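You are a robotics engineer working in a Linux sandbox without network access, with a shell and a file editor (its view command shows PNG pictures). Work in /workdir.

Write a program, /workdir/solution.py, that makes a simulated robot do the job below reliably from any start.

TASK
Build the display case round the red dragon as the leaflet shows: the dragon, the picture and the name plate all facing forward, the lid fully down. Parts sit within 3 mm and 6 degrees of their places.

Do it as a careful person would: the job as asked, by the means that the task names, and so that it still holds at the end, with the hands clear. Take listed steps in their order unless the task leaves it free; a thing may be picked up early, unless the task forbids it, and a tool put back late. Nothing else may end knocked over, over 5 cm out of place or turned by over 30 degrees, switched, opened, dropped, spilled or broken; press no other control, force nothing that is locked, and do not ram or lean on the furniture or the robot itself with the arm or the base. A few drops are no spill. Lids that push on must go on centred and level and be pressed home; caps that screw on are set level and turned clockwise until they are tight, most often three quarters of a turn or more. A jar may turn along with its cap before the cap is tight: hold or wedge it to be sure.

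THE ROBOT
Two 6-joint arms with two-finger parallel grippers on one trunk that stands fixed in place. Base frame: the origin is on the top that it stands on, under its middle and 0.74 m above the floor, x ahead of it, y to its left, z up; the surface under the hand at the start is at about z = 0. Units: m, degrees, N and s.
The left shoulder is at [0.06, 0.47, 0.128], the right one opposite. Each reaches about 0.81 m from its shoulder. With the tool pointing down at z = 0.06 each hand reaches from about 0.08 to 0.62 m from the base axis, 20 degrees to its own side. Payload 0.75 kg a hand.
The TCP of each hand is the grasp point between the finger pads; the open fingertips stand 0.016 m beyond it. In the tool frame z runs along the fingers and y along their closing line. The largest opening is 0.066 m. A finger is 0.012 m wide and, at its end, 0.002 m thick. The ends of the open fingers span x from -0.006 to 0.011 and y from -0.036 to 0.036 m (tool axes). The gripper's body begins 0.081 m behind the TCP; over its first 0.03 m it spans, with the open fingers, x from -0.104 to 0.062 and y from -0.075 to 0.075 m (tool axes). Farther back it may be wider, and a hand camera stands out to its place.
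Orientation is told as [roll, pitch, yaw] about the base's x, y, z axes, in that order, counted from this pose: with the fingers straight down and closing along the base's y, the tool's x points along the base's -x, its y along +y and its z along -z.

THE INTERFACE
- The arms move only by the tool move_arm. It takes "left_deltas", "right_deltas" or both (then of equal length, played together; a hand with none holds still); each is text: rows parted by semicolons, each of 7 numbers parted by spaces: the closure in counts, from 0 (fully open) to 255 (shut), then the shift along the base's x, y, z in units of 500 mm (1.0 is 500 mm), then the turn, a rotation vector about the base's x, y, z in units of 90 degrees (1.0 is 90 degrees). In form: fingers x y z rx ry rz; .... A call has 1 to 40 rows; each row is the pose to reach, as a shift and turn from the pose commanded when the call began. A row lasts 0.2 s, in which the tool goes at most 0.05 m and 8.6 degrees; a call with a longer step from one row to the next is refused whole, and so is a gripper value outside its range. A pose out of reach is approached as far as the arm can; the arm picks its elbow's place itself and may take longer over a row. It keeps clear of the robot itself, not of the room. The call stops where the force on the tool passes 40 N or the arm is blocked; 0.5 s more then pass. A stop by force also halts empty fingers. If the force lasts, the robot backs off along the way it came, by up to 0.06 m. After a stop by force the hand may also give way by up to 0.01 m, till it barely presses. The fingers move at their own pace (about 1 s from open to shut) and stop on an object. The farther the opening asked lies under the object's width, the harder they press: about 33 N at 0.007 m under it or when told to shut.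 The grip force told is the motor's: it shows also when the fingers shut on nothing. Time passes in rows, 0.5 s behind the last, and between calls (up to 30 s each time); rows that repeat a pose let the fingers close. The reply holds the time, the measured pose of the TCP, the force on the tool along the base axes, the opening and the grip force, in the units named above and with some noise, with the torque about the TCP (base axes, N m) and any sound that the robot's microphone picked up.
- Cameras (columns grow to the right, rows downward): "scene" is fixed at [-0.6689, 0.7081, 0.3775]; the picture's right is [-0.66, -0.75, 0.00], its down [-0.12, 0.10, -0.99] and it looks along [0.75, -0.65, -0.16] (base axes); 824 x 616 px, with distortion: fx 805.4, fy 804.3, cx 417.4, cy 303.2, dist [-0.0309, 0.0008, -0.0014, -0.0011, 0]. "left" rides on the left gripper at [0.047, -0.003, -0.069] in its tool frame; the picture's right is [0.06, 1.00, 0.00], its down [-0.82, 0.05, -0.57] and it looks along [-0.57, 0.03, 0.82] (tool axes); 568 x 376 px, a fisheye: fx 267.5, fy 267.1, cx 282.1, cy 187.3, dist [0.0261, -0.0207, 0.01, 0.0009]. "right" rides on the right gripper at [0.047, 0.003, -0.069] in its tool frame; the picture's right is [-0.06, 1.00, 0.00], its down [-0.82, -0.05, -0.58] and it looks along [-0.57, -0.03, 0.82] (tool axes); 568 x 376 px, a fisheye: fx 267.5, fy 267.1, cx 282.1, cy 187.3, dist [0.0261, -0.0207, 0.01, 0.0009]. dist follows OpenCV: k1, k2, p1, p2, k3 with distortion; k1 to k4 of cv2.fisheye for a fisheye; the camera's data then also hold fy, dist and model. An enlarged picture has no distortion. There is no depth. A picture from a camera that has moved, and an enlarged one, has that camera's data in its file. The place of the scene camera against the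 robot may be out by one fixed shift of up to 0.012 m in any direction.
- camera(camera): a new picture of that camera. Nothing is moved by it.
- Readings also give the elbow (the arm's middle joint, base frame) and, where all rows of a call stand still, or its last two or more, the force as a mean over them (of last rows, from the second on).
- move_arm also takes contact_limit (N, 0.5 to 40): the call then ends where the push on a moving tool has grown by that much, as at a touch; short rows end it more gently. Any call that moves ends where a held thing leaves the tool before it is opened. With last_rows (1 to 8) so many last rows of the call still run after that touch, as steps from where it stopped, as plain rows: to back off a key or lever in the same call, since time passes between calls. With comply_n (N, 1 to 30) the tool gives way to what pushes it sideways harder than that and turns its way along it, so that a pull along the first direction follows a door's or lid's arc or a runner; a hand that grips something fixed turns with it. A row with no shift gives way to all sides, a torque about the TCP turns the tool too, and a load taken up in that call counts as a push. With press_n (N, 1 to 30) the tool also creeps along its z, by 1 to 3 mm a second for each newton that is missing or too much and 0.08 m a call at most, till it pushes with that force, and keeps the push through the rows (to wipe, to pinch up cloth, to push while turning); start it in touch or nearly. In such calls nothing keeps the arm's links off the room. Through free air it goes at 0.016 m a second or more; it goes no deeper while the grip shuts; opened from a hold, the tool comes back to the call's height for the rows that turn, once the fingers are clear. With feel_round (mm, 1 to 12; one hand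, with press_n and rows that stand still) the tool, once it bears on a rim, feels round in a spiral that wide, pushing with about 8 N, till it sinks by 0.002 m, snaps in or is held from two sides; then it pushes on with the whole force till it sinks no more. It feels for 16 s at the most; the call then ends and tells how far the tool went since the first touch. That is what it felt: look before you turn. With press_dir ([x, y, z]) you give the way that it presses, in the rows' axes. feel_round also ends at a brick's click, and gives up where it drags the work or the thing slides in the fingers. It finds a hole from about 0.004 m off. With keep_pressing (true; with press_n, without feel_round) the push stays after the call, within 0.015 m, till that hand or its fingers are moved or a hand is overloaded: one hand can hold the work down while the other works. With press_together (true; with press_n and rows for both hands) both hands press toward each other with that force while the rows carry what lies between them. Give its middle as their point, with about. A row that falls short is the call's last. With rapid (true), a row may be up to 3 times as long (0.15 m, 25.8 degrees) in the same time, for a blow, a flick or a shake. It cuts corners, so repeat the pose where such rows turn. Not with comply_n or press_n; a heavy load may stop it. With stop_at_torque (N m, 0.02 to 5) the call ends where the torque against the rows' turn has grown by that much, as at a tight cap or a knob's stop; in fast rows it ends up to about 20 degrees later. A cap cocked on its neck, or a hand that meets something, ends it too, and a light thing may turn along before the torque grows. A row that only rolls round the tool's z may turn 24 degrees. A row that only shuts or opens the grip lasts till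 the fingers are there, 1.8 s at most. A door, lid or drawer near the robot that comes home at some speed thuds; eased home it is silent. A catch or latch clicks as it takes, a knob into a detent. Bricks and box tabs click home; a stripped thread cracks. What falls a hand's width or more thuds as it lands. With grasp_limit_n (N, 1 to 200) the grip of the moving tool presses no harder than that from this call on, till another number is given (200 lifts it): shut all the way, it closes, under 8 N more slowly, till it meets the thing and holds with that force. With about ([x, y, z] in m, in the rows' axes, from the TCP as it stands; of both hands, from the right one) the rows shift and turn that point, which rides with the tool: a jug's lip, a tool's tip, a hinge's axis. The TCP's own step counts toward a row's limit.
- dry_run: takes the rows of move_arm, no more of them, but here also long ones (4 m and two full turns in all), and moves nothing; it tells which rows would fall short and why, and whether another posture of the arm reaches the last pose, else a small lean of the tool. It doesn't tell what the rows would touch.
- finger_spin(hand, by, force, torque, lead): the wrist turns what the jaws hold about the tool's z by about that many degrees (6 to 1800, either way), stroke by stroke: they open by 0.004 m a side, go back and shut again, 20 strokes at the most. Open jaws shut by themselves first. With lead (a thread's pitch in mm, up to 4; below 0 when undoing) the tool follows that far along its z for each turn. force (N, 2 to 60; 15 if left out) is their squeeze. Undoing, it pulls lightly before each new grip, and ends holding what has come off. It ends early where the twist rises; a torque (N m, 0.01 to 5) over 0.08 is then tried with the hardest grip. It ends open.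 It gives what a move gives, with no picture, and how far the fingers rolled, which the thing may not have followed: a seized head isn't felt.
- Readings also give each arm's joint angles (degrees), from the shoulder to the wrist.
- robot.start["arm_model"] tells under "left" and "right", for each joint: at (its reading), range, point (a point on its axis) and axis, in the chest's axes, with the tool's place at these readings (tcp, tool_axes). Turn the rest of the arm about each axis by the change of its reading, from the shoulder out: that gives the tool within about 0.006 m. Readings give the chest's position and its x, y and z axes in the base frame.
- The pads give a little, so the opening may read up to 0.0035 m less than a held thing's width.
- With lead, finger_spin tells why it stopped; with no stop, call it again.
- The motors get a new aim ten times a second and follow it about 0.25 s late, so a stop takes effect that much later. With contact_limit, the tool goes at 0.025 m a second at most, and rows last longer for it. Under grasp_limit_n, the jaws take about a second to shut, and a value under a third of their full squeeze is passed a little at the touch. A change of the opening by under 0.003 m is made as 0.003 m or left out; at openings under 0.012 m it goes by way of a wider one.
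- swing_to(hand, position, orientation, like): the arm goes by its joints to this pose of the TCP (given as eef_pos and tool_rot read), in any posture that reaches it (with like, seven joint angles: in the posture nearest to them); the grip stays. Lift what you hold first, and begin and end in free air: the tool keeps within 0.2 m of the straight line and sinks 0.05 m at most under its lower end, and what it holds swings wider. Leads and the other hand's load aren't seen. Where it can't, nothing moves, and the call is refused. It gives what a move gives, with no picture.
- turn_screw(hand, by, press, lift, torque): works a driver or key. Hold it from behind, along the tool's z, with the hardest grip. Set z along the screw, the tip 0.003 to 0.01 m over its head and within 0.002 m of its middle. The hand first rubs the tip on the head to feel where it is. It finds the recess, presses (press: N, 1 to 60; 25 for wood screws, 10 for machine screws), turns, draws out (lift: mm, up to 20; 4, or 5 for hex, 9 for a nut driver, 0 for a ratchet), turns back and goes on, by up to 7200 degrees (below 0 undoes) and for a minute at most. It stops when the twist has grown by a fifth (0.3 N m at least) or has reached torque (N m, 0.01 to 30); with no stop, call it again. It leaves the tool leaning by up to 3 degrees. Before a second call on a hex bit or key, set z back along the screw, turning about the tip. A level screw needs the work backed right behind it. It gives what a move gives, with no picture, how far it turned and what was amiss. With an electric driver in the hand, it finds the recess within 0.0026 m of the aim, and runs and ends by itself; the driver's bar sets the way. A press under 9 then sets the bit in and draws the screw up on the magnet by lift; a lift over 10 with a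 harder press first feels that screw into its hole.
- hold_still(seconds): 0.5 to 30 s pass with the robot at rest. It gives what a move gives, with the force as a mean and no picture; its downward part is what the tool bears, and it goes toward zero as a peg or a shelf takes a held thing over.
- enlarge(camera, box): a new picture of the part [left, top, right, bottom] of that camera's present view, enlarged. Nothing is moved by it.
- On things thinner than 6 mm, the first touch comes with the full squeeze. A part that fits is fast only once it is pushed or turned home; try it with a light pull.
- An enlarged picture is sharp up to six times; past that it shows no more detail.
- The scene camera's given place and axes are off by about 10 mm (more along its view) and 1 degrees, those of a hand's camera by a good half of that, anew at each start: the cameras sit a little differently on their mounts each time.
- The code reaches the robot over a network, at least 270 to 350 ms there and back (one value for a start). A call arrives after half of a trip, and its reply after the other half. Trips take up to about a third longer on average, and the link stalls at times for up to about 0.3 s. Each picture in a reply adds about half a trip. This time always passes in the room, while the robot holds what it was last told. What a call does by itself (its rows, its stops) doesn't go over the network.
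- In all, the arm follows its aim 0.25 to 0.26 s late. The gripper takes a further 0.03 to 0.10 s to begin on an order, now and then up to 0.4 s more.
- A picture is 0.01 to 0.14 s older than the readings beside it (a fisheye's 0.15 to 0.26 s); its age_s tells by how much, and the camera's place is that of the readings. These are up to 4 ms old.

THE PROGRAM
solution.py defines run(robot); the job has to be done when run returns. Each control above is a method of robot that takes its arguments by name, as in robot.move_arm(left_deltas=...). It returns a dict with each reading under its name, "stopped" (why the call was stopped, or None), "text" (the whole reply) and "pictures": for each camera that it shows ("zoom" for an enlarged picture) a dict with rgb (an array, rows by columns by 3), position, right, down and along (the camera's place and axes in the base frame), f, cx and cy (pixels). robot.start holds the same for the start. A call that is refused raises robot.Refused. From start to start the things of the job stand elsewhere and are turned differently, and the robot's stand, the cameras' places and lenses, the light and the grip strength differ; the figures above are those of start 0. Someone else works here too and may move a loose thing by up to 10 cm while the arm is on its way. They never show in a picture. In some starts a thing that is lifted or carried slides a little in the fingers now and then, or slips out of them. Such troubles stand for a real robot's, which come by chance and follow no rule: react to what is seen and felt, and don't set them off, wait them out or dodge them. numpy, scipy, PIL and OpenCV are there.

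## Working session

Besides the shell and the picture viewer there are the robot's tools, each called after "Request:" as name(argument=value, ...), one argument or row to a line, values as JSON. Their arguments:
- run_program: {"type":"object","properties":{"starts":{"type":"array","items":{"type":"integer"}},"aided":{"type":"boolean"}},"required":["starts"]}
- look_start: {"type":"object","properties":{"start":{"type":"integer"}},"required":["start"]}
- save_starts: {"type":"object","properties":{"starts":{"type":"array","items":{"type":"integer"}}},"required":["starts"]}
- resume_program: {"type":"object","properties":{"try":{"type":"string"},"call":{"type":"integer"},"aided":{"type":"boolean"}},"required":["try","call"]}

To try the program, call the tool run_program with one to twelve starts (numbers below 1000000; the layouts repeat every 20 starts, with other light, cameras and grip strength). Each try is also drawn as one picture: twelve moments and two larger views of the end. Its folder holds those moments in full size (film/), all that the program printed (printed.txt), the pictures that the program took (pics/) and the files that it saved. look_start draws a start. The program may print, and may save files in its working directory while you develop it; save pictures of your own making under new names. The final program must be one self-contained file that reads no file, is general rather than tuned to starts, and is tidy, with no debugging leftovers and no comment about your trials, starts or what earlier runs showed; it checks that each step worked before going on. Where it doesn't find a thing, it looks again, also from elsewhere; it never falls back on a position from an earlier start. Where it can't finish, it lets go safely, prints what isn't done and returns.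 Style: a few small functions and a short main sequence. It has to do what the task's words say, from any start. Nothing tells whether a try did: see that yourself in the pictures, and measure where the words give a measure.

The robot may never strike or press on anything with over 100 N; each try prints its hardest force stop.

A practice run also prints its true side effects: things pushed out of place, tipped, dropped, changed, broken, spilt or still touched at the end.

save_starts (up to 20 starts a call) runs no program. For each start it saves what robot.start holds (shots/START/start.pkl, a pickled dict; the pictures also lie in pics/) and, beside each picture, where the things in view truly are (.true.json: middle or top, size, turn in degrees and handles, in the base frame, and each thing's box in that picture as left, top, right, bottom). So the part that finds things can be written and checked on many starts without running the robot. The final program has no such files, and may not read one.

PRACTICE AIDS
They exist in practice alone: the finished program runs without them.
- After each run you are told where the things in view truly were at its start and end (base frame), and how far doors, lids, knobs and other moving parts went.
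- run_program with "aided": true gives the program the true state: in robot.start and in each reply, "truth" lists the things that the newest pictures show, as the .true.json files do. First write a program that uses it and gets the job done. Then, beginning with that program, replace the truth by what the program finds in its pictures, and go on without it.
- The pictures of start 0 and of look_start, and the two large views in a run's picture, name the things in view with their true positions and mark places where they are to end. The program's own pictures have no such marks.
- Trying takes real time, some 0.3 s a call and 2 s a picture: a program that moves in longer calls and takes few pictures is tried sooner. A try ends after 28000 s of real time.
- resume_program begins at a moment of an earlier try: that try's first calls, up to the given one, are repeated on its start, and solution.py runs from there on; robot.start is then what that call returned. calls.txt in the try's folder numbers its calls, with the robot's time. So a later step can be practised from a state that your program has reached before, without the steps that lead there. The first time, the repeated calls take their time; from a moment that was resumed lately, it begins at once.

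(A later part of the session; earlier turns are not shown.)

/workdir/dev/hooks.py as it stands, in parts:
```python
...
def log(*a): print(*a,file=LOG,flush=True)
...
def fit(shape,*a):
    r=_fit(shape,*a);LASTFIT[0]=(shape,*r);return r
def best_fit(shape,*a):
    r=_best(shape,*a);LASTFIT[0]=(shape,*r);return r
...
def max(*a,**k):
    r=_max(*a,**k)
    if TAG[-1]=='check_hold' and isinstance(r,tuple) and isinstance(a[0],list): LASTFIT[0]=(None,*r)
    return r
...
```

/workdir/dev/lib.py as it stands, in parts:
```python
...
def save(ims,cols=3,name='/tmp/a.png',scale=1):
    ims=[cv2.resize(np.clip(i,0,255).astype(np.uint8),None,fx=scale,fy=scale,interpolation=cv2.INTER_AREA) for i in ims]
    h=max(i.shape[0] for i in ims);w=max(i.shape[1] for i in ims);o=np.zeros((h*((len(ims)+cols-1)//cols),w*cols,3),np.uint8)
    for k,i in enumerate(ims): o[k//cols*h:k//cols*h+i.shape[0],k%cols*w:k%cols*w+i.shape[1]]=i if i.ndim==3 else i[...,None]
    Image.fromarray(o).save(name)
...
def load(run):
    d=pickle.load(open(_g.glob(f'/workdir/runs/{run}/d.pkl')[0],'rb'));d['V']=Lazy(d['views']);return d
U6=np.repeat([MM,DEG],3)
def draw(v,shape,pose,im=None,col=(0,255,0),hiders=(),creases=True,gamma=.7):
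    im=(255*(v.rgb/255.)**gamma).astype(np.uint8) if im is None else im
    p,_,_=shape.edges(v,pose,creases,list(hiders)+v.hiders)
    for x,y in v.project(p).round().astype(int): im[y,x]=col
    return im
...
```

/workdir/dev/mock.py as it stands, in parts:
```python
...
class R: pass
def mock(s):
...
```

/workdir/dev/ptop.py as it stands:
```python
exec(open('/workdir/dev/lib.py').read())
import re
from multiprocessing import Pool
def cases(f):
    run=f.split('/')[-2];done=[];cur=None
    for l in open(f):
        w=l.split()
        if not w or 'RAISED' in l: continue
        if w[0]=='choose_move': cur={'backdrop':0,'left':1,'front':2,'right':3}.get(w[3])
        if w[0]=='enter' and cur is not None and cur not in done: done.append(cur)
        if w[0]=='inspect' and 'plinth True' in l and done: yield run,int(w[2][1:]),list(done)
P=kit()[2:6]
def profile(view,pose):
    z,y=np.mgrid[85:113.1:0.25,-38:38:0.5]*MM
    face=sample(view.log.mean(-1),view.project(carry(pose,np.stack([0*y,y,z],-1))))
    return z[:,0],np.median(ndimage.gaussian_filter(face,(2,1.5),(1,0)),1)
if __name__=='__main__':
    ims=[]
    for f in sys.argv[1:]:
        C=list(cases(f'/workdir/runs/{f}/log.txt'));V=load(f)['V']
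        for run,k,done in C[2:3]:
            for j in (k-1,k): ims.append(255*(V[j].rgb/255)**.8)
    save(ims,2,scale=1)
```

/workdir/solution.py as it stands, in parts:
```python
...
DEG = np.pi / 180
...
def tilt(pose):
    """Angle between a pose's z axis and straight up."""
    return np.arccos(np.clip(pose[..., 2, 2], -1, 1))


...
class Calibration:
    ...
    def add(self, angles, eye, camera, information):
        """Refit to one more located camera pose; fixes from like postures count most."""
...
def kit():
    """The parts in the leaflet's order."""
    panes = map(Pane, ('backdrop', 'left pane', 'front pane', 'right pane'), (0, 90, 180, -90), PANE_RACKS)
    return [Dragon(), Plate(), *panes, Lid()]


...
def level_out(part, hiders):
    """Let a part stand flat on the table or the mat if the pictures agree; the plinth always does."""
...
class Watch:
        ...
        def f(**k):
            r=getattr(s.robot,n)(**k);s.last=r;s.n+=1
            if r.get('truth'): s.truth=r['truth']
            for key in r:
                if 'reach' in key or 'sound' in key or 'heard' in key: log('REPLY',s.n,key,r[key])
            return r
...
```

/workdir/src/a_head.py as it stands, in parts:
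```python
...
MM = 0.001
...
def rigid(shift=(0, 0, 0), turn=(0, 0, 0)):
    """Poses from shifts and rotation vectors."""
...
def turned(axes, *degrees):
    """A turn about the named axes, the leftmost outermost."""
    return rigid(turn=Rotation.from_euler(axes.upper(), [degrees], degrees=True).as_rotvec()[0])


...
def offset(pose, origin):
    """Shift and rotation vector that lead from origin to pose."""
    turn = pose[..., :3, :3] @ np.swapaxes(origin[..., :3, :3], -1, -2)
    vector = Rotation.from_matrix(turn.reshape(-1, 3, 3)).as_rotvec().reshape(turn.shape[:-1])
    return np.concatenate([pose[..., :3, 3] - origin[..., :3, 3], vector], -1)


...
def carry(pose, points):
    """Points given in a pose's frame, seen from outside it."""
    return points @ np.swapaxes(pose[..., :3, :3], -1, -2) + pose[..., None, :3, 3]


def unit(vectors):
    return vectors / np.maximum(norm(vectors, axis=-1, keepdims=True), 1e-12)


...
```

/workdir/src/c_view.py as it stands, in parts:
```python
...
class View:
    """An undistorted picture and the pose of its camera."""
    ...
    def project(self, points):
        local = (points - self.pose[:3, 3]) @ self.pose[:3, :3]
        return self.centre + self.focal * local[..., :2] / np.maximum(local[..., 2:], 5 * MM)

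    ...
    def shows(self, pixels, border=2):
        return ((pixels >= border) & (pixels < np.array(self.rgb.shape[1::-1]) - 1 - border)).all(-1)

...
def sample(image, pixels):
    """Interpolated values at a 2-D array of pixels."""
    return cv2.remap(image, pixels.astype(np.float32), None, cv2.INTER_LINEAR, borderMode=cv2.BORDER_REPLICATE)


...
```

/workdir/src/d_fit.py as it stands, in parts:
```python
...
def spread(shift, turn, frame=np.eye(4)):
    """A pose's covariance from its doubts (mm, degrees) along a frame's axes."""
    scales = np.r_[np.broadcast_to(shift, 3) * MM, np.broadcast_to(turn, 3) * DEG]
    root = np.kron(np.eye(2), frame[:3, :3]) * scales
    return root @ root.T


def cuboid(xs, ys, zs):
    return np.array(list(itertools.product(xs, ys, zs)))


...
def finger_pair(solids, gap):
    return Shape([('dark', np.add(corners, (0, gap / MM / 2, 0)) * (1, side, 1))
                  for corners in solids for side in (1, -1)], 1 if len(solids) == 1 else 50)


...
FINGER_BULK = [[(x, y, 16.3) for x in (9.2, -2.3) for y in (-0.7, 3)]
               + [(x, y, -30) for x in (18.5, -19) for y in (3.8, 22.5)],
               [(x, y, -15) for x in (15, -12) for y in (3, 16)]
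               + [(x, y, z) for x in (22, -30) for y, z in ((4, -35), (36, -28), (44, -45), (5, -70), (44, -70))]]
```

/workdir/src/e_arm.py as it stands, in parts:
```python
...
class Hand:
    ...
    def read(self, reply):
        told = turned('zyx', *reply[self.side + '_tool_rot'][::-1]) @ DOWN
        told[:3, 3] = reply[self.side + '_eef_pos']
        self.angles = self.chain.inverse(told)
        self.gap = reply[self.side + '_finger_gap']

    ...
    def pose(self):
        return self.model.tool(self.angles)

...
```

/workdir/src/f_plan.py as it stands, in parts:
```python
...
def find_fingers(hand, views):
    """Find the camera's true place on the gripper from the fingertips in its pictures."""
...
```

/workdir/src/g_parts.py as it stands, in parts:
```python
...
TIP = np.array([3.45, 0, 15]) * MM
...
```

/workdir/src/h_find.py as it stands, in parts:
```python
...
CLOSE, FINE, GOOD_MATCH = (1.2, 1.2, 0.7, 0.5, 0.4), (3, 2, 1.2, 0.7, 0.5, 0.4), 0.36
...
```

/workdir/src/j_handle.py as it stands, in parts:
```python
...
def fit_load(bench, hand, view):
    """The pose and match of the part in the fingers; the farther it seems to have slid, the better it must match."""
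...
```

View /tmp/a.png

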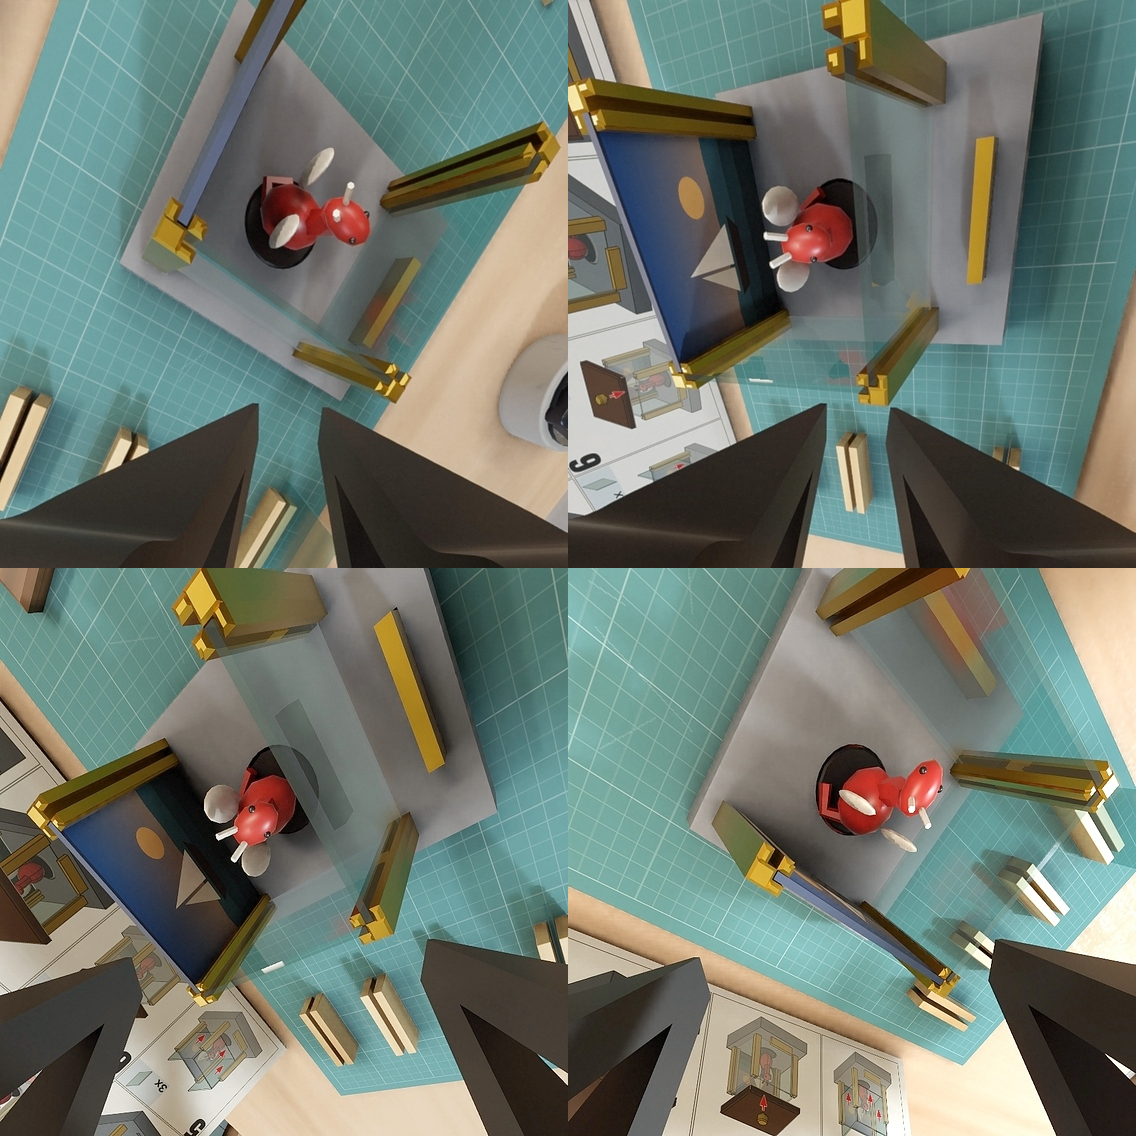

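```bash
cd /workdir; cat > /tmp/t.py <<'E'
src=open('/workdir/dev/ptop.py').read().split("if __name__")[0];exec(src)
def edge(view,pose):
    top=carry(pose,cuboid([0],np.arange(-38,38,0.5),[99])*MM)
    across=unit(np.cross(top[0]-view.pose[:3,3],pose[:3,1]))
    px=view.project(top+np.arange(-6,6.1,0.25)[:,None,None]*MM*across)
    ok=view.shows(px).all(0)
    if ok.sum()<40: return 0
    s=np.median(ndimage.gaussian_filter(sample(view.log,px[:,ok]),(2,1.5,0),(1,0,0)),1)
    return norm(s,axis=1)[12:-12].max()
def one(f):
    out=[];V=None
    for run,k,done in cases(f):
        V=V or load(run)['V'];vs=[V[k-1],V[k]];pl=vs[1].i['ppose']
        for i,p in enumerate(P): out.append((i,i in done,max(edge(v,pl@p.places[0]) for v in vs),run,k))
    return out
with Pool(2) as Q: R=sum(Q.map(one,sorted(_g.glob('/workdir/runs/05[256]*/log.txt'))),[])
for i in range(4):
    for there in (1,0):
        v=[r[2] for r in R if r[0]==i and r[1]==there]
        if v: print(i,there,len(v),np.percentile(v,[0,5,25,50,75,95,100])*1000)
E
python /tmp/t.py
```

```text
0 1 112 [ 53.41  75.96 163.24 218.43 257.46 329.31 404.15]
1 1 84 [ 27.61  39.24  52.57  59.93  83.69 166.59 211.28]
1 0 28 [  7.58   8.3   10.73  24.58 117.81 144.19 156.41]
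2 1 56 [  3.74  36.35  53.8   79.5  111.36 157.52 210.17]
2 0 56 [  2.36   4.35  15.3   39.74 103.24 119.72 128.99]
3 1 28 [ 36.64  37.91  52.22  87.97 108.64 230.09 620.33]
3 0 84 [  7.61  14.34  17.91  22.33  25.81  92.62 300.23]
```

```bash
cd /workdir; cat > /tmp/t.py <<'E'
exec(open('/workdir/dev/lib.py').read())
from multiprocessing import Pool
def one(f):
    run=f.split('/')[-2];out=[];D=None
    for l in open(f):
        w=l.split()
        if w and w[0]=='inspect' and ' True ' in l and 'plinth' not in l:
            D=D or load(run);V=D['V'];k=int(w[2][1:]);v=V[k]
            part={p.name:p for p in kit()}[v.i['part']];p=part.pose=v.i['ppose']
            t=min(tilt(p@inv(r)) for r in part.rests)/DEG
            if not 3<t<12: continue
            T=[x for x in v.i['truth'] if part.name in x['name']]
            part.views=[V[j] for j in ((k-3,k-2,k) if part.name=='name plate' else (k-1,k))]
            level_out(part,[])
            out.append(f"{run[:3]}_{run[9:]} {part.name[:4]} fit {t:.1f} true {T[0]['tilt'] if T else None} z {T[0]['centre'][2] if T else None} {'SNAP' if part.pose is not p else ''}")
    return out
with Pool(2) as P: R=sum(P.map(one,sorted(_g.glob('/workdir/runs/05[256]*/log.txt'))),[])
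print('\n'.join(R))
E
python /tmp/t.py; cat src/*.py > solution.py; awk 'length>120' solution.py | wc -l; python -m pyflakes solution.py 2>&1 | head; python -m pycodestyle --max-line-length=120 solution.py 2>&1 | head; tail -c 200 solution.py | od -c | tail -3; grep -n "open(\|pickle\|truth\|print(" solution.py
```

```text
052_11 name fit 3.3 true 90 z 0.012 SNAP
052_11 name fit 8.0 true 90 z 0.012 
052_11 name fit 3.4 true 0 z 0.043 
052_204 name fit 3.1 true 0 z 0.043 
052_9 name fit 9.8 true 100 z 0.008 
055_300 name fit 9.7 true 10 z 0.016 
055_301 name fit 3.4 true 90 z 0.012 SNAP
056_312 name fit 6.8 true 90 z 0.012 SNAP
056_312 name fit 3.8 true 90 z 0.012 SNAP
056_312 name fit 7.5 true 90 z 0.012 SNAP
056_316 name fit 3.2 true 0 z 0.043 
0
python3.13: No module named pyflakes
python3.13: No module named pycodestyle
0000260                           p   a   r   k   (   b   e   n   c   h
0000300   ,       h   a   n   d   )  \n
0000310
1440:            print(f'Trying again: {trouble}.')
1467:        print('The display case is built.')
1469:        print(f'Stopped: {trouble}. Not in place: {", ".join(part.name for part in left)}.')
```

```bash
cd /workdir; cp solution.py bak/final_C.py; python - <<'E'
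import ast,re,collections
s=open('solution.py').read();t=ast.parse(s)
names=set()
for n in ast.walk(t):
    if isinstance(n,(ast.FunctionDef,ast.ClassDef)): names.add(n.name)
    if isinstance(n,ast.Name) and isinstance(n.ctx,ast.Store): names.add(n.id)
    if isinstance(n,ast.Attribute) and isinstance(n.ctx,ast.Store): names.add(n.attr)
    if isinstance(n,ast.alias): names.add(n.asname or n.name)
c=collections.Counter(re.findall(r'\w+',s))
print('unused',[n for n in names if c[n]<2]); print('triple blanks',s.count('\n\n\n\n'))
print(sorted(((n.end_lineno-n.lineno+1,n.name) for n in ast.walk(t) if isinstance(n,ast.FunctionDef)),reverse=True)[:6])
E
```

```text
unused []
triple blanks 0
[(30, 'edge_candidates'), (26, 'inverse'), (24, 'locate_camera'), (23, 'view_from'), (23, 'install'), (23, 'grid_marks')]
```

Request:
run_program(
  starts=[400,401,402,403,404,405,406,407,408,409],
)

```text
start 400: the program ran to its end; ended at 777 s after 492 calls; force stops 0; side effects: none; picture: runs/057_start400/film.png
truly, at the start (base frame, m): dragon figurine middle [0.143, -0.123, 0.049], turned -80.0 degrees; name plate middle [0.194, -0.317, 0.016], turned -109.0 degrees; backdrop panel middle [0.329, 0.18, 0.058], turned -90.0 degrees; acrylic pane middle [0.269, 0.18, 0.058], turned -90.0 degrees; acrylic pane middle [0.209, 0.18, 0.058], turned -90.0 degrees; acrylic pane middle [0.149, 0.18, 0.058], turned -90.0 degrees; case lid middle [0.295, -0.19, 0.025], turned -90.0 degrees; case plinth middle [0.236, -0.005, 0.073], turned -90.0 degrees; display case leaflet middle [0.5, -0.005, 0.133], turned -90.0 degrees; work board middle [0.24, -0.005, 0.016], turned -90.0 degrees
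truly, at the end (base frame, m): dragon figurine middle [0.25, -0.007, 0.075], turned -90.0 degrees; name plate middle [0.174, -0.005, 0.043], turned -90.0 degrees; backdrop panel middle [0.3, -0.005, 0.088], turned -90.0 degrees; acrylic pane middle [0.25, 0.045, 0.088], turned 0.0 degrees; acrylic pane middle [0.2, -0.005, 0.088], turned 90.0 degrees; acrylic pane middle [0.25, -0.055, 0.088], turned 180.0 degrees; case lid middle [0.25, -0.005, 0.147], turned 90.0 degrees
Trying again: the lid is no longer where it was.
The display case is built.

start 401: the program ran to its end; ended at 952 s after 582 calls; force stops 0; side effects: none; picture: runs/057_start401/film.png
truly, at the start (base frame, m): dragon figurine middle [0.202, -0.053, 0.049], turned -61.0 degrees; name plate middle [0.127, 0.058, 0.008], turned 63.0 degrees; backdrop panel middle [0.379, 0.28, 0.058], turned -90.0 degrees; acrylic pane middle [0.319, 0.28, 0.058], turned -90.0 degrees; acrylic pane middle [0.259, 0.28, 0.058], turned -90.0 degrees; acrylic pane middle [0.199, 0.28, 0.058], turned -90.0 degrees; case lid middle [0.345, -0.09, 0.025], turned -90.0 degrees; case plinth middle [0.286, 0.095, 0.073], turned -90.0 degrees; work board middle [0.29, 0.095, 0.016], turned -90.0 degrees; display case leaflet middle [0.557, 0.113, 0.133], turned -91.0 degrees
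truly, at the end (base frame, m): dragon figurine middle [0.301, 0.094, 0.075], turned -91.0 degrees; name plate middle [0.224, 0.095, 0.043], turned -90.0 degrees; backdrop panel middle [0.35, 0.095, 0.088], turned -90.0 degrees; acrylic pane middle [0.3, 0.144, 0.088], turned 0.0 degrees; acrylic pane middle [0.25, 0.094, 0.088], turned 90.0 degrees; acrylic pane middle [0.3, 0.044, 0.088], turned 0.0 degrees; case lid middle [0.299, 0.094, 0.147], turned -90.0 degrees; case plinth middle [0.286, 0.095, 0.073], turned -90.0 degrees; work board middle [0.29, 0.095, 0.016], turned -90.0 degrees
Trying again: the name plate is not in the fingers.
The display case is built.

start 402: the program ran to its end; ended at 768 s after 466 calls; force stops 0; side effects: none; picture: runs/057_start402/film.png
truly, at the start (base frame, m): dragon figurine middle [0.081, -0.193, 0.045], turned 50.0 degrees; name plate middle [0.181, -0.238, 0.02], turned -5.0 degrees; backdrop panel middle [0.329, 0.13, 0.058], turned -90.0 degrees; acrylic pane middle [0.269, 0.13, 0.058], turned -90.0 degrees; acrylic pane middle [0.209, 0.13, 0.058], turned -90.0 degrees; acrylic pane middle [0.149, 0.13, 0.058], turned -90.0 degrees; case lid middle [0.295, -0.24, 0.025], turned -90.0 degrees; case plinth middle [0.236, -0.055, 0.073], turned -90.0 degrees; work board middle [0.24, -0.055, 0.016], turned -90.0 degrees; display case leaflet middle [0.504, -0.042, 0.133], turned -89.0 degrees
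truly, at the end (base frame, m): dragon figurine middle [0.251, -0.055, 0.075], turned -90.0 degrees; name plate middle [0.174, -0.055, 0.043], turned -90.0 degrees; backdrop panel middle [0.3, -0.055, 0.088], turned -90.0 degrees; acrylic pane middle [0.25, -0.005, 0.088], turned 0.0 degrees; acrylic pane middle [0.2, -0.055, 0.088], turned -90.0 degrees; acrylic pane middle [0.25, -0.104, 0.088], turned -180.0 degrees; case lid middle [0.251, -0.055, 0.147], turned -180.0 degrees
The display case is built.

start 403: the program ran to its end; ended at 772 s after 499 calls; force stops 0; side effects: none; picture: runs/057_start403/film.png
truly, at the start (base frame, m): dragon figurine middle [0.203, -0.027, 0.049], turned 2.0 degrees; name plate middle [0.254, -0.161, 0.02], turned -117.0 degrees; backdrop panel middle [0.429, 0.18, 0.058], turned -90.0 degrees; acrylic pane middle [0.369, 0.18, 0.058], turned -90.0 degrees; acrylic pane middle [0.309, 0.18, 0.058], turned -90.0 degrees; acrylic pane middle [0.249, 0.18, 0.058], turned -90.0 degrees; case lid middle [0.395, -0.19, 0.025], turned -90.0 degrees; case plinth middle [0.336, -0.005, 0.073], turned -90.0 degrees; work board middle [0.34, -0.005, 0.016], turned -90.0 degrees; display case leaflet middle [0.6, -0.005, 0.133], turned -90.0 degrees
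truly, at the end (base frame, m): dragon figurine middle [0.352, -0.006, 0.075], turned -90.0 degrees; name plate middle [0.274, -0.006, 0.043], turned -90.0 degrees; backdrop panel middle [0.4, -0.005, 0.088], turned -90.0 degrees; acrylic pane middle [0.351, 0.044, 0.088], turned -180.0 degrees; acrylic pane middle [0.3, -0.006, 0.088], turned -90.0 degrees; acrylic pane middle [0.35, -0.055, 0.088], turned 180.0 degrees; case lid middle [0.35, -0.005, 0.147], turned -180.0 degrees
The display case is built.

start 404: the program ran to its end; ended at 800 s after 486 calls; force stops 0; side effects: none; picture: runs/057_start404/film.png
truly, at the start (base frame, m): dragon figurine middle [0.208, -0.172, 0.049], turned 117.0 degrees; name plate middle [0.258, -0.205, 0.02], turned -81.0 degrees; backdrop panel middle [0.429, 0.13, 0.058], turned -90.0 degrees; acrylic pane middle [0.369, 0.13, 0.058], turned -90.0 degrees; acrylic pane middle [0.309, 0.13, 0.058], turned -90.0 degrees; acrylic pane middle [0.249, 0.13, 0.058], turned -90.0 degrees; case lid middle [0.381, -0.267, 0.025], turned -171.0 degrees; case plinth middle [0.336, -0.055, 0.073], turned -90.0 degrees; work board middle [0.34, -0.055, 0.016], turned -90.0 degrees; display case leaflet middle [0.6, -0.058, 0.133], turned -90.0 degrees
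truly, at the end (base frame, m): dragon figurine middle [0.351, -0.055, 0.075], turned -90.0 degrees; name plate middle [0.274, -0.055, 0.043], turned -90.0 degrees; backdrop panel middle [0.4, -0.055, 0.088], turned -90.0 degrees; acrylic pane middle [0.35, -0.005, 0.088], turned 0.0 degrees; acrylic pane middle [0.3, -0.055, 0.088], turned -90.0 degrees; acrylic pane middle [0.35, -0.105, 0.088], turned -180.0 degrees; case lid middle [0.35, -0.054, 0.147], turned 90.0 degrees
The display case is built.

start 405: the program ran to its end; ended at 756 s after 480 calls; force stops 0; side effects: none; picture: runs/057_start405/film.png
truly, at the start (base frame, m): dragon figurine middle [0.29, -0.32, 0.014], turned 174.0 degrees; name plate middle [0.206, -0.162, 0.02], turned -90.0 degrees; backdrop panel middle [0.379, 0.23, 0.058], turned -90.0 degrees; acrylic pane middle [0.319, 0.23, 0.058], turned -90.0 degrees; acrylic pane middle [0.259, 0.23, 0.058], turned -90.0 degrees; acrylic pane middle [0.199, 0.23, 0.058], turned -90.0 degrees; case lid middle [0.345, -0.14, 0.025], turned -90.0 degrees; case plinth middle [0.286, 0.045, 0.073], turned -90.0 degrees; work board middle [0.29, 0.045, 0.016], turned -90.0 degrees; display case leaflet middle [0.55, 0.045, 0.133], turned -90.0 degrees
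truly, at the end (base frame, m): dragon figurine middle [0.301, 0.045, 0.075], turned -91.0 degrees; name plate middle [0.224, 0.045, 0.043], turned -90.0 degrees; backdrop panel middle [0.349, 0.045, 0.088], turned -90.0 degrees; acrylic pane middle [0.3, 0.095, 0.088], turned 180.0 degrees; acrylic pane middle [0.249, 0.045, 0.088], turned 90.0 degrees; acrylic pane middle [0.3, -0.005, 0.088], turned 0.0 degrees; case lid middle [0.3, 0.046, 0.147], turned 180.0 degrees
The display case is built.

start 406: the program ran to its end; ended at 252 s after 131 calls; force stops 0; side effects: none; picture: runs/057_start406/film.png
truly, at the start (base frame, m): dragon figurine middle [0.077, -0.108, 0.044], turned -108.0 degrees; name plate middle [0.133, -0.176, 0.02], turned -66.0 degrees; backdrop panel middle [0.329, 0.23, 0.058], turned -90.0 degrees; acrylic pane middle [0.269, 0.23, 0.058], turned -90.0 degrees; acrylic pane middle [0.209, 0.23, 0.058], turned -90.0 degrees; acrylic pane middle [0.149, 0.23, 0.058], turned -90.0 degrees; case lid middle [0.259, -0.153, 0.025], turned -99.0 degrees; display case leaflet middle [0.505, 0.026, 0.133], turned -90.0 degrees; case plinth middle [0.236, 0.045, 0.073], turned -90.0 degrees; work board middle [0.24, 0.045, 0.016], turned -90.0 degrees
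truly, at the end (base frame, m): dragon figurine middle [0.244, 0.045, 0.051], turned -88.0 degrees; name plate middle [0.133, -0.176, 0.02], turned -66.0 degrees; backdrop panel middle [0.329, 0.23, 0.058], turned -90.0 degrees; acrylic pane middle [0.269, 0.23, 0.058], turned -90.0 degrees; acrylic pane middle [0.209, 0.23, 0.058], turned -90.0 degrees; acrylic pane middle [0.149, 0.23, 0.058], turned -90.0 degrees; case lid middle [0.259, -0.153, 0.025], turned -99.0 degrees
Trying again: no hand can move the dragon from where it is.
Trying again: no hand can move the dragon from where it is.
Trying again: no hand can move the dragon from where it is.
Trying again: no hand can move the dragon from where it is.
Stopped: no hand can move the dragon from where it is. Not in place: dragon, name plate, backdrop, left pane, front pane, right pane, lid.

start 407: the program ran to its end; ended at 766 s after 479 calls; force stops 0; side effects: none; picture: runs/057_start407/film.png
truly, at the start (base frame, m): dragon figurine middle [0.167, -0.288, 0.049], turned -11.0 degrees; name plate middle [0.218, -0.201, 0.02], turned -174.0 degrees; backdrop panel middle [0.379, 0.08, 0.058], turned -90.0 degrees; acrylic pane middle [0.319, 0.08, 0.058], turned -90.0 degrees; acrylic pane middle [0.259, 0.08, 0.058], turned -90.0 degrees; acrylic pane middle [0.199, 0.08, 0.058], turned -90.0 degrees; case lid middle [0.366, -0.327, 0.025], turned -168.0 degrees; case plinth middle [0.286, -0.105, 0.073], turned -90.0 degrees; work board middle [0.29, -0.105, 0.016], turned -90.0 degrees; display case leaflet middle [0.556, -0.116, 0.133], turned -91.0 degrees
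truly, at the end (base frame, m): dragon figurine middle [0.301, -0.105, 0.075], turned -90.0 degrees; name plate middle [0.224, -0.105, 0.043], turned -89.0 degrees; backdrop panel middle [0.35, -0.105, 0.088], turned -90.0 degrees; acrylic pane middle [0.3, -0.055, 0.088], turned -180.0 degrees; acrylic pane middle [0.25, -0.105, 0.088], turned -90.0 degrees; acrylic pane middle [0.3, -0.155, 0.088], turned 180.0 degrees; case lid middle [0.3, -0.105, 0.147], turned 90.0 degrees; case plinth middle [0.286, -0.105, 0.073], turned -90.0 degrees
The display case is built.

start 408: the program ran to its end; ended at 725 s after 475 calls; force stops 0; side effects: none; picture: runs/057_start408/film.png
truly, at the start (base frame, m): dragon figurine middle [0.207, 0.026, 0.049], turned 119.0 degrees; name plate middle [0.201, -0.093, 0.02], turned 144.0 degrees; backdrop panel middle [0.429, 0.18, 0.058], turned -90.0 degrees; acrylic pane middle [0.369, 0.18, 0.058], turned -90.0 degrees; acrylic pane middle [0.309, 0.18, 0.058], turned -90.0 degrees; acrylic pane middle [0.249, 0.18, 0.058], turned -90.0 degrees; case lid middle [0.411, -0.184, 0.025], turned -77.0 degrees; case plinth middle [0.336, -0.005, 0.073], turned -90.0 degrees; work board middle [0.34, -0.005, 0.016], turned -90.0 degrees; display case leaflet middle [0.6, -0.005, 0.133], turned -90.0 degrees
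truly, at the end (base frame, m): dragon figurine middle [0.351, -0.006, 0.075], turned -90.0 degrees; name plate middle [0.274, -0.006, 0.043], turned -90.0 degrees; backdrop panel middle [0.4, -0.005, 0.088], turned -90.0 degrees; acrylic pane middle [0.35, 0.044, 0.088], turned 0.0 degrees; acrylic pane middle [0.299, -0.006, 0.088], turned -90.0 degrees; acrylic pane middle [0.35, -0.055, 0.088], turned 180.0 degrees; case lid middle [0.35, -0.005, 0.147], turned 0.0 degrees
The display case is built.

start 409: the program ran to its end; ended at 721 s after 485 calls; force stops 0; side effects: none; picture: runs/057_start409/film.png
truly, at the start (base frame, m): dragon figurine middle [0.12, -0.228, 0.049], turned 39.0 degrees; name plate middle [0.29, -0.315, 0.008], turned -155.0 degrees; backdrop panel middle [0.329, 0.18, 0.058], turned -90.0 degrees; acrylic pane middle [0.269, 0.18, 0.058], turned -90.0 degrees; acrylic pane middle [0.209, 0.18, 0.058], turned -90.0 degrees; acrylic pane middle [0.149, 0.18, 0.058], turned -90.0 degrees; case lid middle [0.278, -0.172, 0.025], turned 71.0 degrees; display case leaflet middle [0.495, 0.005, 0.133], turned -89.0 degrees; case plinth middle [0.236, -0.005, 0.073], turned -90.0 degrees; work board middle [0.24, -0.005, 0.016], turned -90.0 degrees
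truly, at the end (base frame, m): dragon figurine middle [0.252, -0.006, 0.075], turned -90.0 degrees; name plate middle [0.174, -0.005, 0.043], turned -90.0 degrees; backdrop panel middle [0.301, -0.005, 0.088], turned -90.0 degrees; acrylic pane middle [0.251, 0.045, 0.088], turned -180.0 degrees; acrylic pane middle [0.201, -0.005, 0.088], turned 90.0 degrees; acrylic pane middle [0.25, -0.055, 0.088], turned -180.0 degrees; case lid middle [0.251, -0.005, 0.147], turned 0.0 degrees
The display case is built.
```

```bash
cd /workdir; cat dev/seq.py dev/pp.py; python dev/seq.py 057_start406 48 95
```

```text
import sys,json,glob,os,numpy as np
run=sys.argv[1];a,b=int(sys.argv[2]),int(sys.argv[3])
calls=[l.split() for l in open(f'/workdir/runs/{run}/calls.txt')]
pics=sorted(glob.glob(f'/workdir/runs/{run}/pics/*_zoom.json'),key=lambda f:int(os.path.basename(f).split('_')[0]))
k=0;t0=0;o=''
for c in calls:
    n=int(c[0]);t=float(c[1])
    if c[3]=='enlarge':
        j=json.load(open(pics[k]))
        if a<=n<=b: print(o,'|',n,t,os.path.basename(pics[k])[:-10],(np.array(j['position'])*1000).round(),np.round(j['along'],2));o=''
        k+=1
    elif a<=n<=b: o+=f' {t-t0:.1f}'
    t0=t
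print(o,k,len(pics))
import sys,cv2,numpy as np
run,cols,sc=sys.argv[1],int(sys.argv[2]),float(sys.argv[3]);ims=[]
for n in sys.argv[4:]:
    im=cv2.imread(f'/workdir/runs/{run}/pics/{int(n):03d}_zoom.png');h,w=im.shape[:2];s=sc*568/max(h,w)
    im=cv2.resize(im,None,fx=s,fy=s,interpolation=cv2.INTER_AREA);S=int(sc*568)+1;c=np.zeros((S,S,3),np.uint8);c[:im.shape[0],:im.shape[1]]=im
    cv2.putText(c,n,(4,18),0,.6,(0,255,255),2);ims.append(c)
while len(ims)%cols: ims.append(0*ims[0])
cv2.imwrite('/tmp/a.png',np.vstack([np.hstack(ims[i:i+cols]) for i in range(0,len(ims),cols)]))
 3.5 | 49 81.5 060 [ 179. -160.  221.] [ 0.74  0.38 -0.55]
 3.1 | 51 84.9 063 [ 278. -221.  216.] [ 0.44  0.24 -0.87]
 4.8 | 53 89.9 066 [-11. -82. 161.] [ 0.82 -0.15 -0.56]
 2.1 1.0 2.0 1.0 | 58 96.3 072 [ -5. -83. 140.] [ 0.82 -0.15 -0.56]
 2.1 1.0 | 61 99.7 075 [  2. -84. 116.] [ 0.82 -0.15 -0.56]
 1.9 1.4 | 64 103.2 079 [  4. -83. 140.] [ 0.82 -0.16 -0.55]
 5.6 | 66 109.1 082 [213.  47. 196.] [ 0.5  -0.02 -0.87]
 2.9 0.9 1.8 1.0 1.8 | 72 117.7 089 [212.  47. 179.] [ 0.5  -0.01 -0.87]
 2.9 0.9 1.8 1.0 1.0 1.0 2.4 1.0 1.0 2.4 1.0 2.4 1.1 2.3 1.1 1.2 2.0 8.4 5.7 | 92 158.6 114 [283. 113. 263.] [ 0.3  -0.55 -0.78]
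 3.1 | 94 162.0 117 [164.  64. 253.] [ 0.48 -0.5  -0.72]
 5.0 57 57
```

```bash
cd /workdir; python dev/pp.py 057_start406 3 0.75 75 79 82 89 114 117; sed -n 72,92p runs/057_start406/calls.txt | cut -c1-200
```

```text
72 117.7 s enlarge
73 120.6 s move_arm
74 121.5 s move_arm
75 123.3 s move_arm
76 124.3 s move_arm
77 125.3 s move_arm
78 126.3 s move_arm
79 128.7 s move_arm
80 129.7 s move_arm
81 130.7 s move_arm
82 133.1 s move_arm
83 134.1 s move_arm
84 136.5 s move_arm
85 137.6 s move_arm
86 139.9 s move_arm
87 141.0 s move_arm
88 142.2 s move_arm
89 144.2 s move_arm
90 152.6 s move_arm
91 158.3 s move_arm
92 158.6 s enlarge
```

View /tmp/a.png

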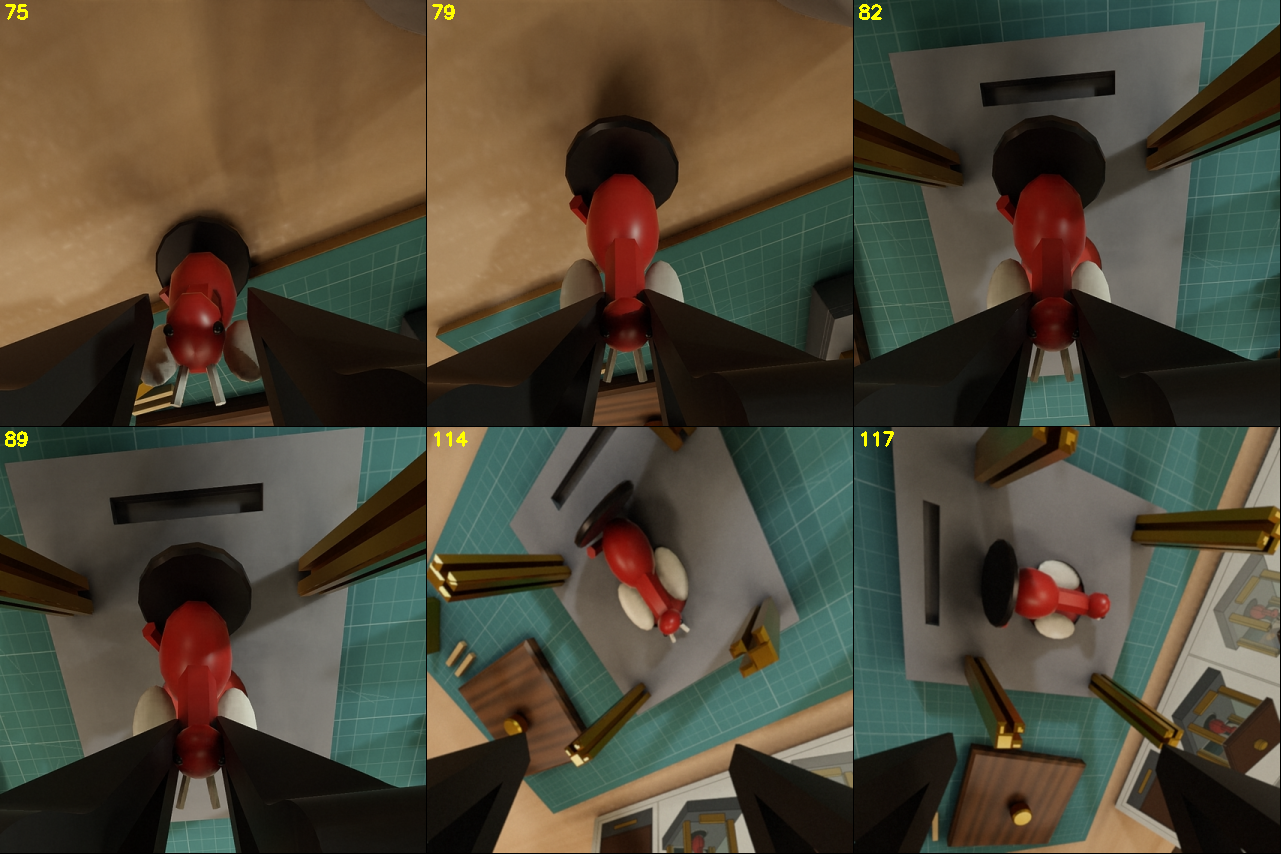

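```bash
cd /workdir; ls runs/057_start406/pics | head -30 | tr '\n' ' '; cat runs/057_start406/pics/079_zoom.json; cat dev/holds.py; cat dev/cover.py; cat dev/mock.py
```

```text
000_left.json 000_left.png 000_right.json 000_right.png 000_scene.json 000_scene.png 001_zoom.json 001_zoom.png 002_zoom.json 002_zoom.png 004_zoom.json 004_zoom.png 005_zoom.json 005_zoom.png 006_zoom.json 006_zoom.png 007_zoom.json 007_zoom.png 009_zoom.json 009_zoom.png 011_zoom.json 011_zoom.png 012_zoom.json 012_zoom.png 013_zoom.json 013_zoom.png 017_zoom.json 017_zoom.png 020_zoom.json 020_zoom.png {"position": [0.0036, -0.0831, 0.1402], "right": [0.2443, 0.9657, 0.0889], "down": [0.5178, -0.2075, 0.8299], "along": [0.8199, -0.1567, -0.5507], "f": 398.0, "cx": 278.9, "cy": 471.5, "age_s": 0.19}exec(open('/workdir/dev/lib.py').read())
K={p.name:p for p in kit()};cen={'drag':(.72,-.9,40.5),'name':(0,0,12),'lid':(0,0,16.5)}
def spill_(part,view,pose):
    p,a,_=part.shape.edges(view,pose,False,view.hiders)
    if not len(p): return 1
    return sample(view.likeness(part.colour),view.project(p+1.5*MM*a)[None]).mean()
for f in sorted(sum((_g.glob(f'/workdir/runs/{a}*/d.pkl') for a in sys.argv[1:]),[])):
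    r=f.split('/')[-2];d=load(r)
    for k,i in enumerate(d['views']):
        if i.get('tag')!='check_hold' or 'ppose' not in i or not K[i['part']].colour: continue
        part=K[i['part']];held=i['tool']@i['hold'];o=offset(i['ppose'],held)
        if norm(o[:3])<1.5*MM and norm(o[3:])<4*DEG: continue
        v=d['V'][k];T=[t for t in i['truth'] if i['part'][-3:] in t['name']]
        if not T: continue
        def err(p):
            c=carry(p,np.array([cen[i['part'][:4]]])*MM)[0];return norm(T[0]['centre']-d['B']-c)/MM
        S=spread((3,.3,3),(1,5,1),i['tool'])
        a,ma=refit(part.shape,[held],[v],S);b,mb=fit(part.shape,i['ppose'],[v],(.4,),S)
        print(r,k,i['part'][:4],f'move {norm(o[:3])/MM:.1f}mm {norm(o[3:])/DEG:.0f}d | near m{ma:.2f} e{err(a):.1f} s{spill_(part,v,a):.2f} | chosen m{mb:.2f} e{err(b):.1f} s{spill_(part,v,b):.2f}','BAD' if err(b)>2.2 and err(b)>err(a)+1 else '')
__name__='x'
exec(open('/workdir/dev/mock.py').read())
middle=rigid((0,0,.012));rng=np.random.default_rng(1)
def room(b,p): 
    pts=cuboid((-3.4,3.4),np.linspace(-28,28,15),np.linspace(0,24,7))*MM
    return clearance(p.pose,np.c_[pts,0*pts[:,0]],b.ground()+b.blocks(b.hands[0],p))
def draw_pose(b,p,kind):
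    while True:
        yaw=rng.uniform(0,360);face=rng.choice([90,-90])
        if kind=='deck': p.pose=rigid((rng.uniform(-.08,-.03),rng.uniform(-.06,.06),.0415))@turned('zy',yaw,face)@inv(middle)
        if kind=='deckal': p.pose=rigid((rng.uniform(-.08,-.04),rng.uniform(-.05,.05),.0415))@turned('zy',rng.normal(0,15),face)@inv(middle)
        if kind=='stand': p.pose=rigid((rng.uniform(-.08,-.05),rng.uniform(-.05,.05),.038))@turned('z',rng.normal(0,20))
        if kind=='beside':
            p.pose=rigid((rng.uniform(-.115,-.04),rng.uniform(-.1,.1),.0115))@turned('zy',yaw,face)@inv(middle)
        if kind=='lean':
            a=rng.uniform(35,70);side=rng.choice([0,0,90]);L=.028
            c=np.array([-(L*np.cos(a*DEG))*(2*.03/np.sin(a*DEG)/.056-1)-.0035/np.sin(a*DEG)-.0005,rng.uniform(-.05,.05),.0082+L*np.sin(a*DEG)+.0035*np.cos(a*DEG)])
            p.pose=turned('z',side)@rigid((-.082 if side==0 else -.064,0,0))@rigid(c)@turned('y',-a)@turned('zy',rng.choice([90,-90]),face)@inv(middle)
        if room(b,p)>-.0003: return
for kind in sys.argv[2:]:
    o=[];t0=time.time()
    for k in range(int(sys.argv[1])):
        b=mock([0,1,2,3,4,5,6,7,10][k%9]);b.parts[0].pose=b.parts[0].places[0];p=b.parts[1];draw_pose(b,p,kind)
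        if k==0: G=list(fitting_grips(p))
        here=grip_costs(b,p,G[0],G[1],p.pose,p.hover)
        ok=np.isfinite(here).any()
        if ok and 'FULL' in __import__('os').environ:
            try: choose_move(b,p)
            except Failed: ok=False;print('noway',end=' ')
        o.append(ok)
        if not ok and 'V' in __import__('os').environ: print(((p.pose@middle)[:2,3]/MM).round(),round((bearing(p.pose[:3,1]))%180-90),end='; ')
    print(kind,np.mean(o).round(2),len(G[0]),f'{time.time()-t0:.0f}s',flush=True)
exec(open('/workdir/dev/lib.py').read())
import json
class R: pass
def mock(s):
    r=R();r.start=pickle.load(open(f'/workdir/shots/{s}/start.pkl','rb'))
    T=json.load(open(f'/workdir/shots/{s}/pics/000_scene.true.json'))['things']
    B=np.array([t for t in T if t['name']=='work board'][0]['centre'])*[1,1,0]
    b=Bench(r,Plinth(),kit())
    for h in b.hands: h.model.base=rigid(-B)
    for p,n,nm,cen in ((b.parts[0],'figurine','dragon figurine',40.5),(b.parts[1],'plate','name plate',12),(b.parts[-1],'lid','case lid',16.5)):
        t=[t for t in T if t['name']==nm][0];p.pose=rigid(t['centre']-B)@turned('z',t['yaw']+90)@rigid((0,0,-cen*MM))
        if t['tilt']>5:
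            try: Q=pickle.load(open(f'/tmp/P_{n}_{s}.pkl','rb'))
            except Exception: continue
            if n=='plate':
                S=[Q@rigid((0,0,.012))@turned('zx',a,c)@rigid((0,0,-.012)) for a in (0,180) for c in (0,180)]
                Q=max(S,key=lambda q:q[:3,1]@p.pose[:3,1]-abs(tilt(q)/DEG-t['tilt'])/30)
            p.pose=Q
    return b
if __name__=='__main__':
  for s in map(int,sys.argv[1:]):
    b=mock(s);o=[f'{s}:']
    for p in b.parts:
        for k in range(4):
            t0=time.time()
            try: h,g,w,goal,seat=choose_move(b,p)
            except Failed as e: o.append(p.name[:2]+' FAIL');p.pose=p.places[0];break
            o.append(f"{p.name[:2]}:{h.side[0]}w{w/MM:.0f}l{180-tilt(g)/DEG:.0f}"+('' if seat else f'->{(goal[:2,3]/MM).round()}')+(f' {time.time()-t0:.0f}s' if time.time()-t0>2 else ''))
            p.pose=goal
            if seat: break
    print(*o,flush=True)
```

```bash
cd /workdir; cat > dev/rep406.py <<'E'
__name__='x'
exec(open('/workdir/dev/mock.py').read())
def pic(n):
    j=json.load(open(f'/workdir/runs/057_start406/pics/{n:03d}_zoom.json'));j['rgb']=np.array(Image.open(f'/workdir/runs/057_start406/pics/{n:03d}_zoom.png').convert('RGB'));return j
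b=mock(6);h=b.hands[1];part=b.parts[0];b.plinth.pose=None
for p in b.parts: p.pose=None
find_fingers(h,[View(pic(n),np.eye(4)) for n in (7,9,12,13)])
def view(n,gap):
    h.gap=gap;return View(pic(n),h.pose@h.eye,[(finger_pair(FINGER_BULK,gap),h.pose)])
v=view(75,.03)
p,m=best_fit(part.shape,[h.pose@inv(g[0]) for g in part.grips[30:42]],[v],FINE,spread(3,5));hold0=inv(h.pose)@p
print('before',m,carry(inv(hold0),TIP[None])/MM)
h.load=part
E
cat > /tmp/t.py <<'E'
exec(open('/workdir/dev/rep406.py').read())
h.hold=hold0;ims=[]
for n in (79,82,89):
    v=view(n,.011);t=time.time();p,m=fit_load(b,h,v);h.hold=inv(h.pose)@p;print(n,round(m,2),carry(inv(h.hold),TIP[None])/MM,offset(h.hold,hold0)/U6,time.time()-t);ims.append(draw(v,part.shape,p))
v=view(79,.011);tips=h.pose@rigid(TIP);R=[]
for sw in range(-60,61,12):
    row=[]
    for sl in (0,3.5,7,10.5,14,17.5,21):
        g=tips@turned('y',sw)@inv(tips)@h.pose@hold0@rigid((0,0,-sl*MM))
        r=max((fit(part.shape,g,[v],re,spread((3,.3,3),(1,5,1),h.pose)) for re in (CLOSE,FINE)),key=lambda r:r[1]);R.append(r);row.append(r[1])
    print(sw,np.array(row))
p,m=max(R,key=lambda r:r[1]);print(m,carry(inv(inv(h.pose)@p),TIP[None])/MM,offset(inv(h.pose)@p,hold0)/U6);ims.append(draw(v,part.shape,p));save([i[100:,130:430] for i in ims],4)
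E
python /tmp/t.py
```

```text
before 0.7274590290418381 [[-6.71 -0.1  46.44]]
79 0.39 [[-4.51 -0.71 46.34]] [ -9.23  -0.1   -1.9    0.89 -14.22  -0.1 ] 0.7100059986114502
82 0.38 [[-4.75 -1.27 47.24]] [ -9.42   0.12  -0.98   1.34 -13.98  -0.49] 0.6678082942962646
89 0.38 [[-4.17 -1.33 46.59]] [ -8.01   0.21  -1.35   1.33 -13.07  -0.63] 0.6638791561126709
-60 [0.31 0.31 0.35 0.36 0.33 0.37 0.36]
-48 [0.34 0.44 0.4  0.42 0.34 0.32 0.32]
-36 [0.41 0.37 0.39 0.36 0.36 0.3  0.32]
-24 [0.45 0.4  0.39 0.34 0.33 0.34 0.32]
-12 [0.39 0.33 0.32 0.33 0.32 0.3  0.26]
0 [0.27 0.29 0.29 0.29 0.29 0.25 0.27]
12 [0.27 0.3  0.32 0.31 0.27 0.24 0.24]
24 [0.27 0.32 0.39 0.4  0.5  0.37 0.38]
36 [0.31 0.45 0.66 0.66 0.66 0.46 0.44]
48 [0.45 0.53 0.54 0.61 0.26 0.19 0.18]
60 [0.35 0.34 0.24 0.21 0.2  0.17 0.15]
0.6635896609020714 [[-3.12  0.04 56.6 ]] [35.49 -0.38 -0.38  2.15 33.52  5.79]
```

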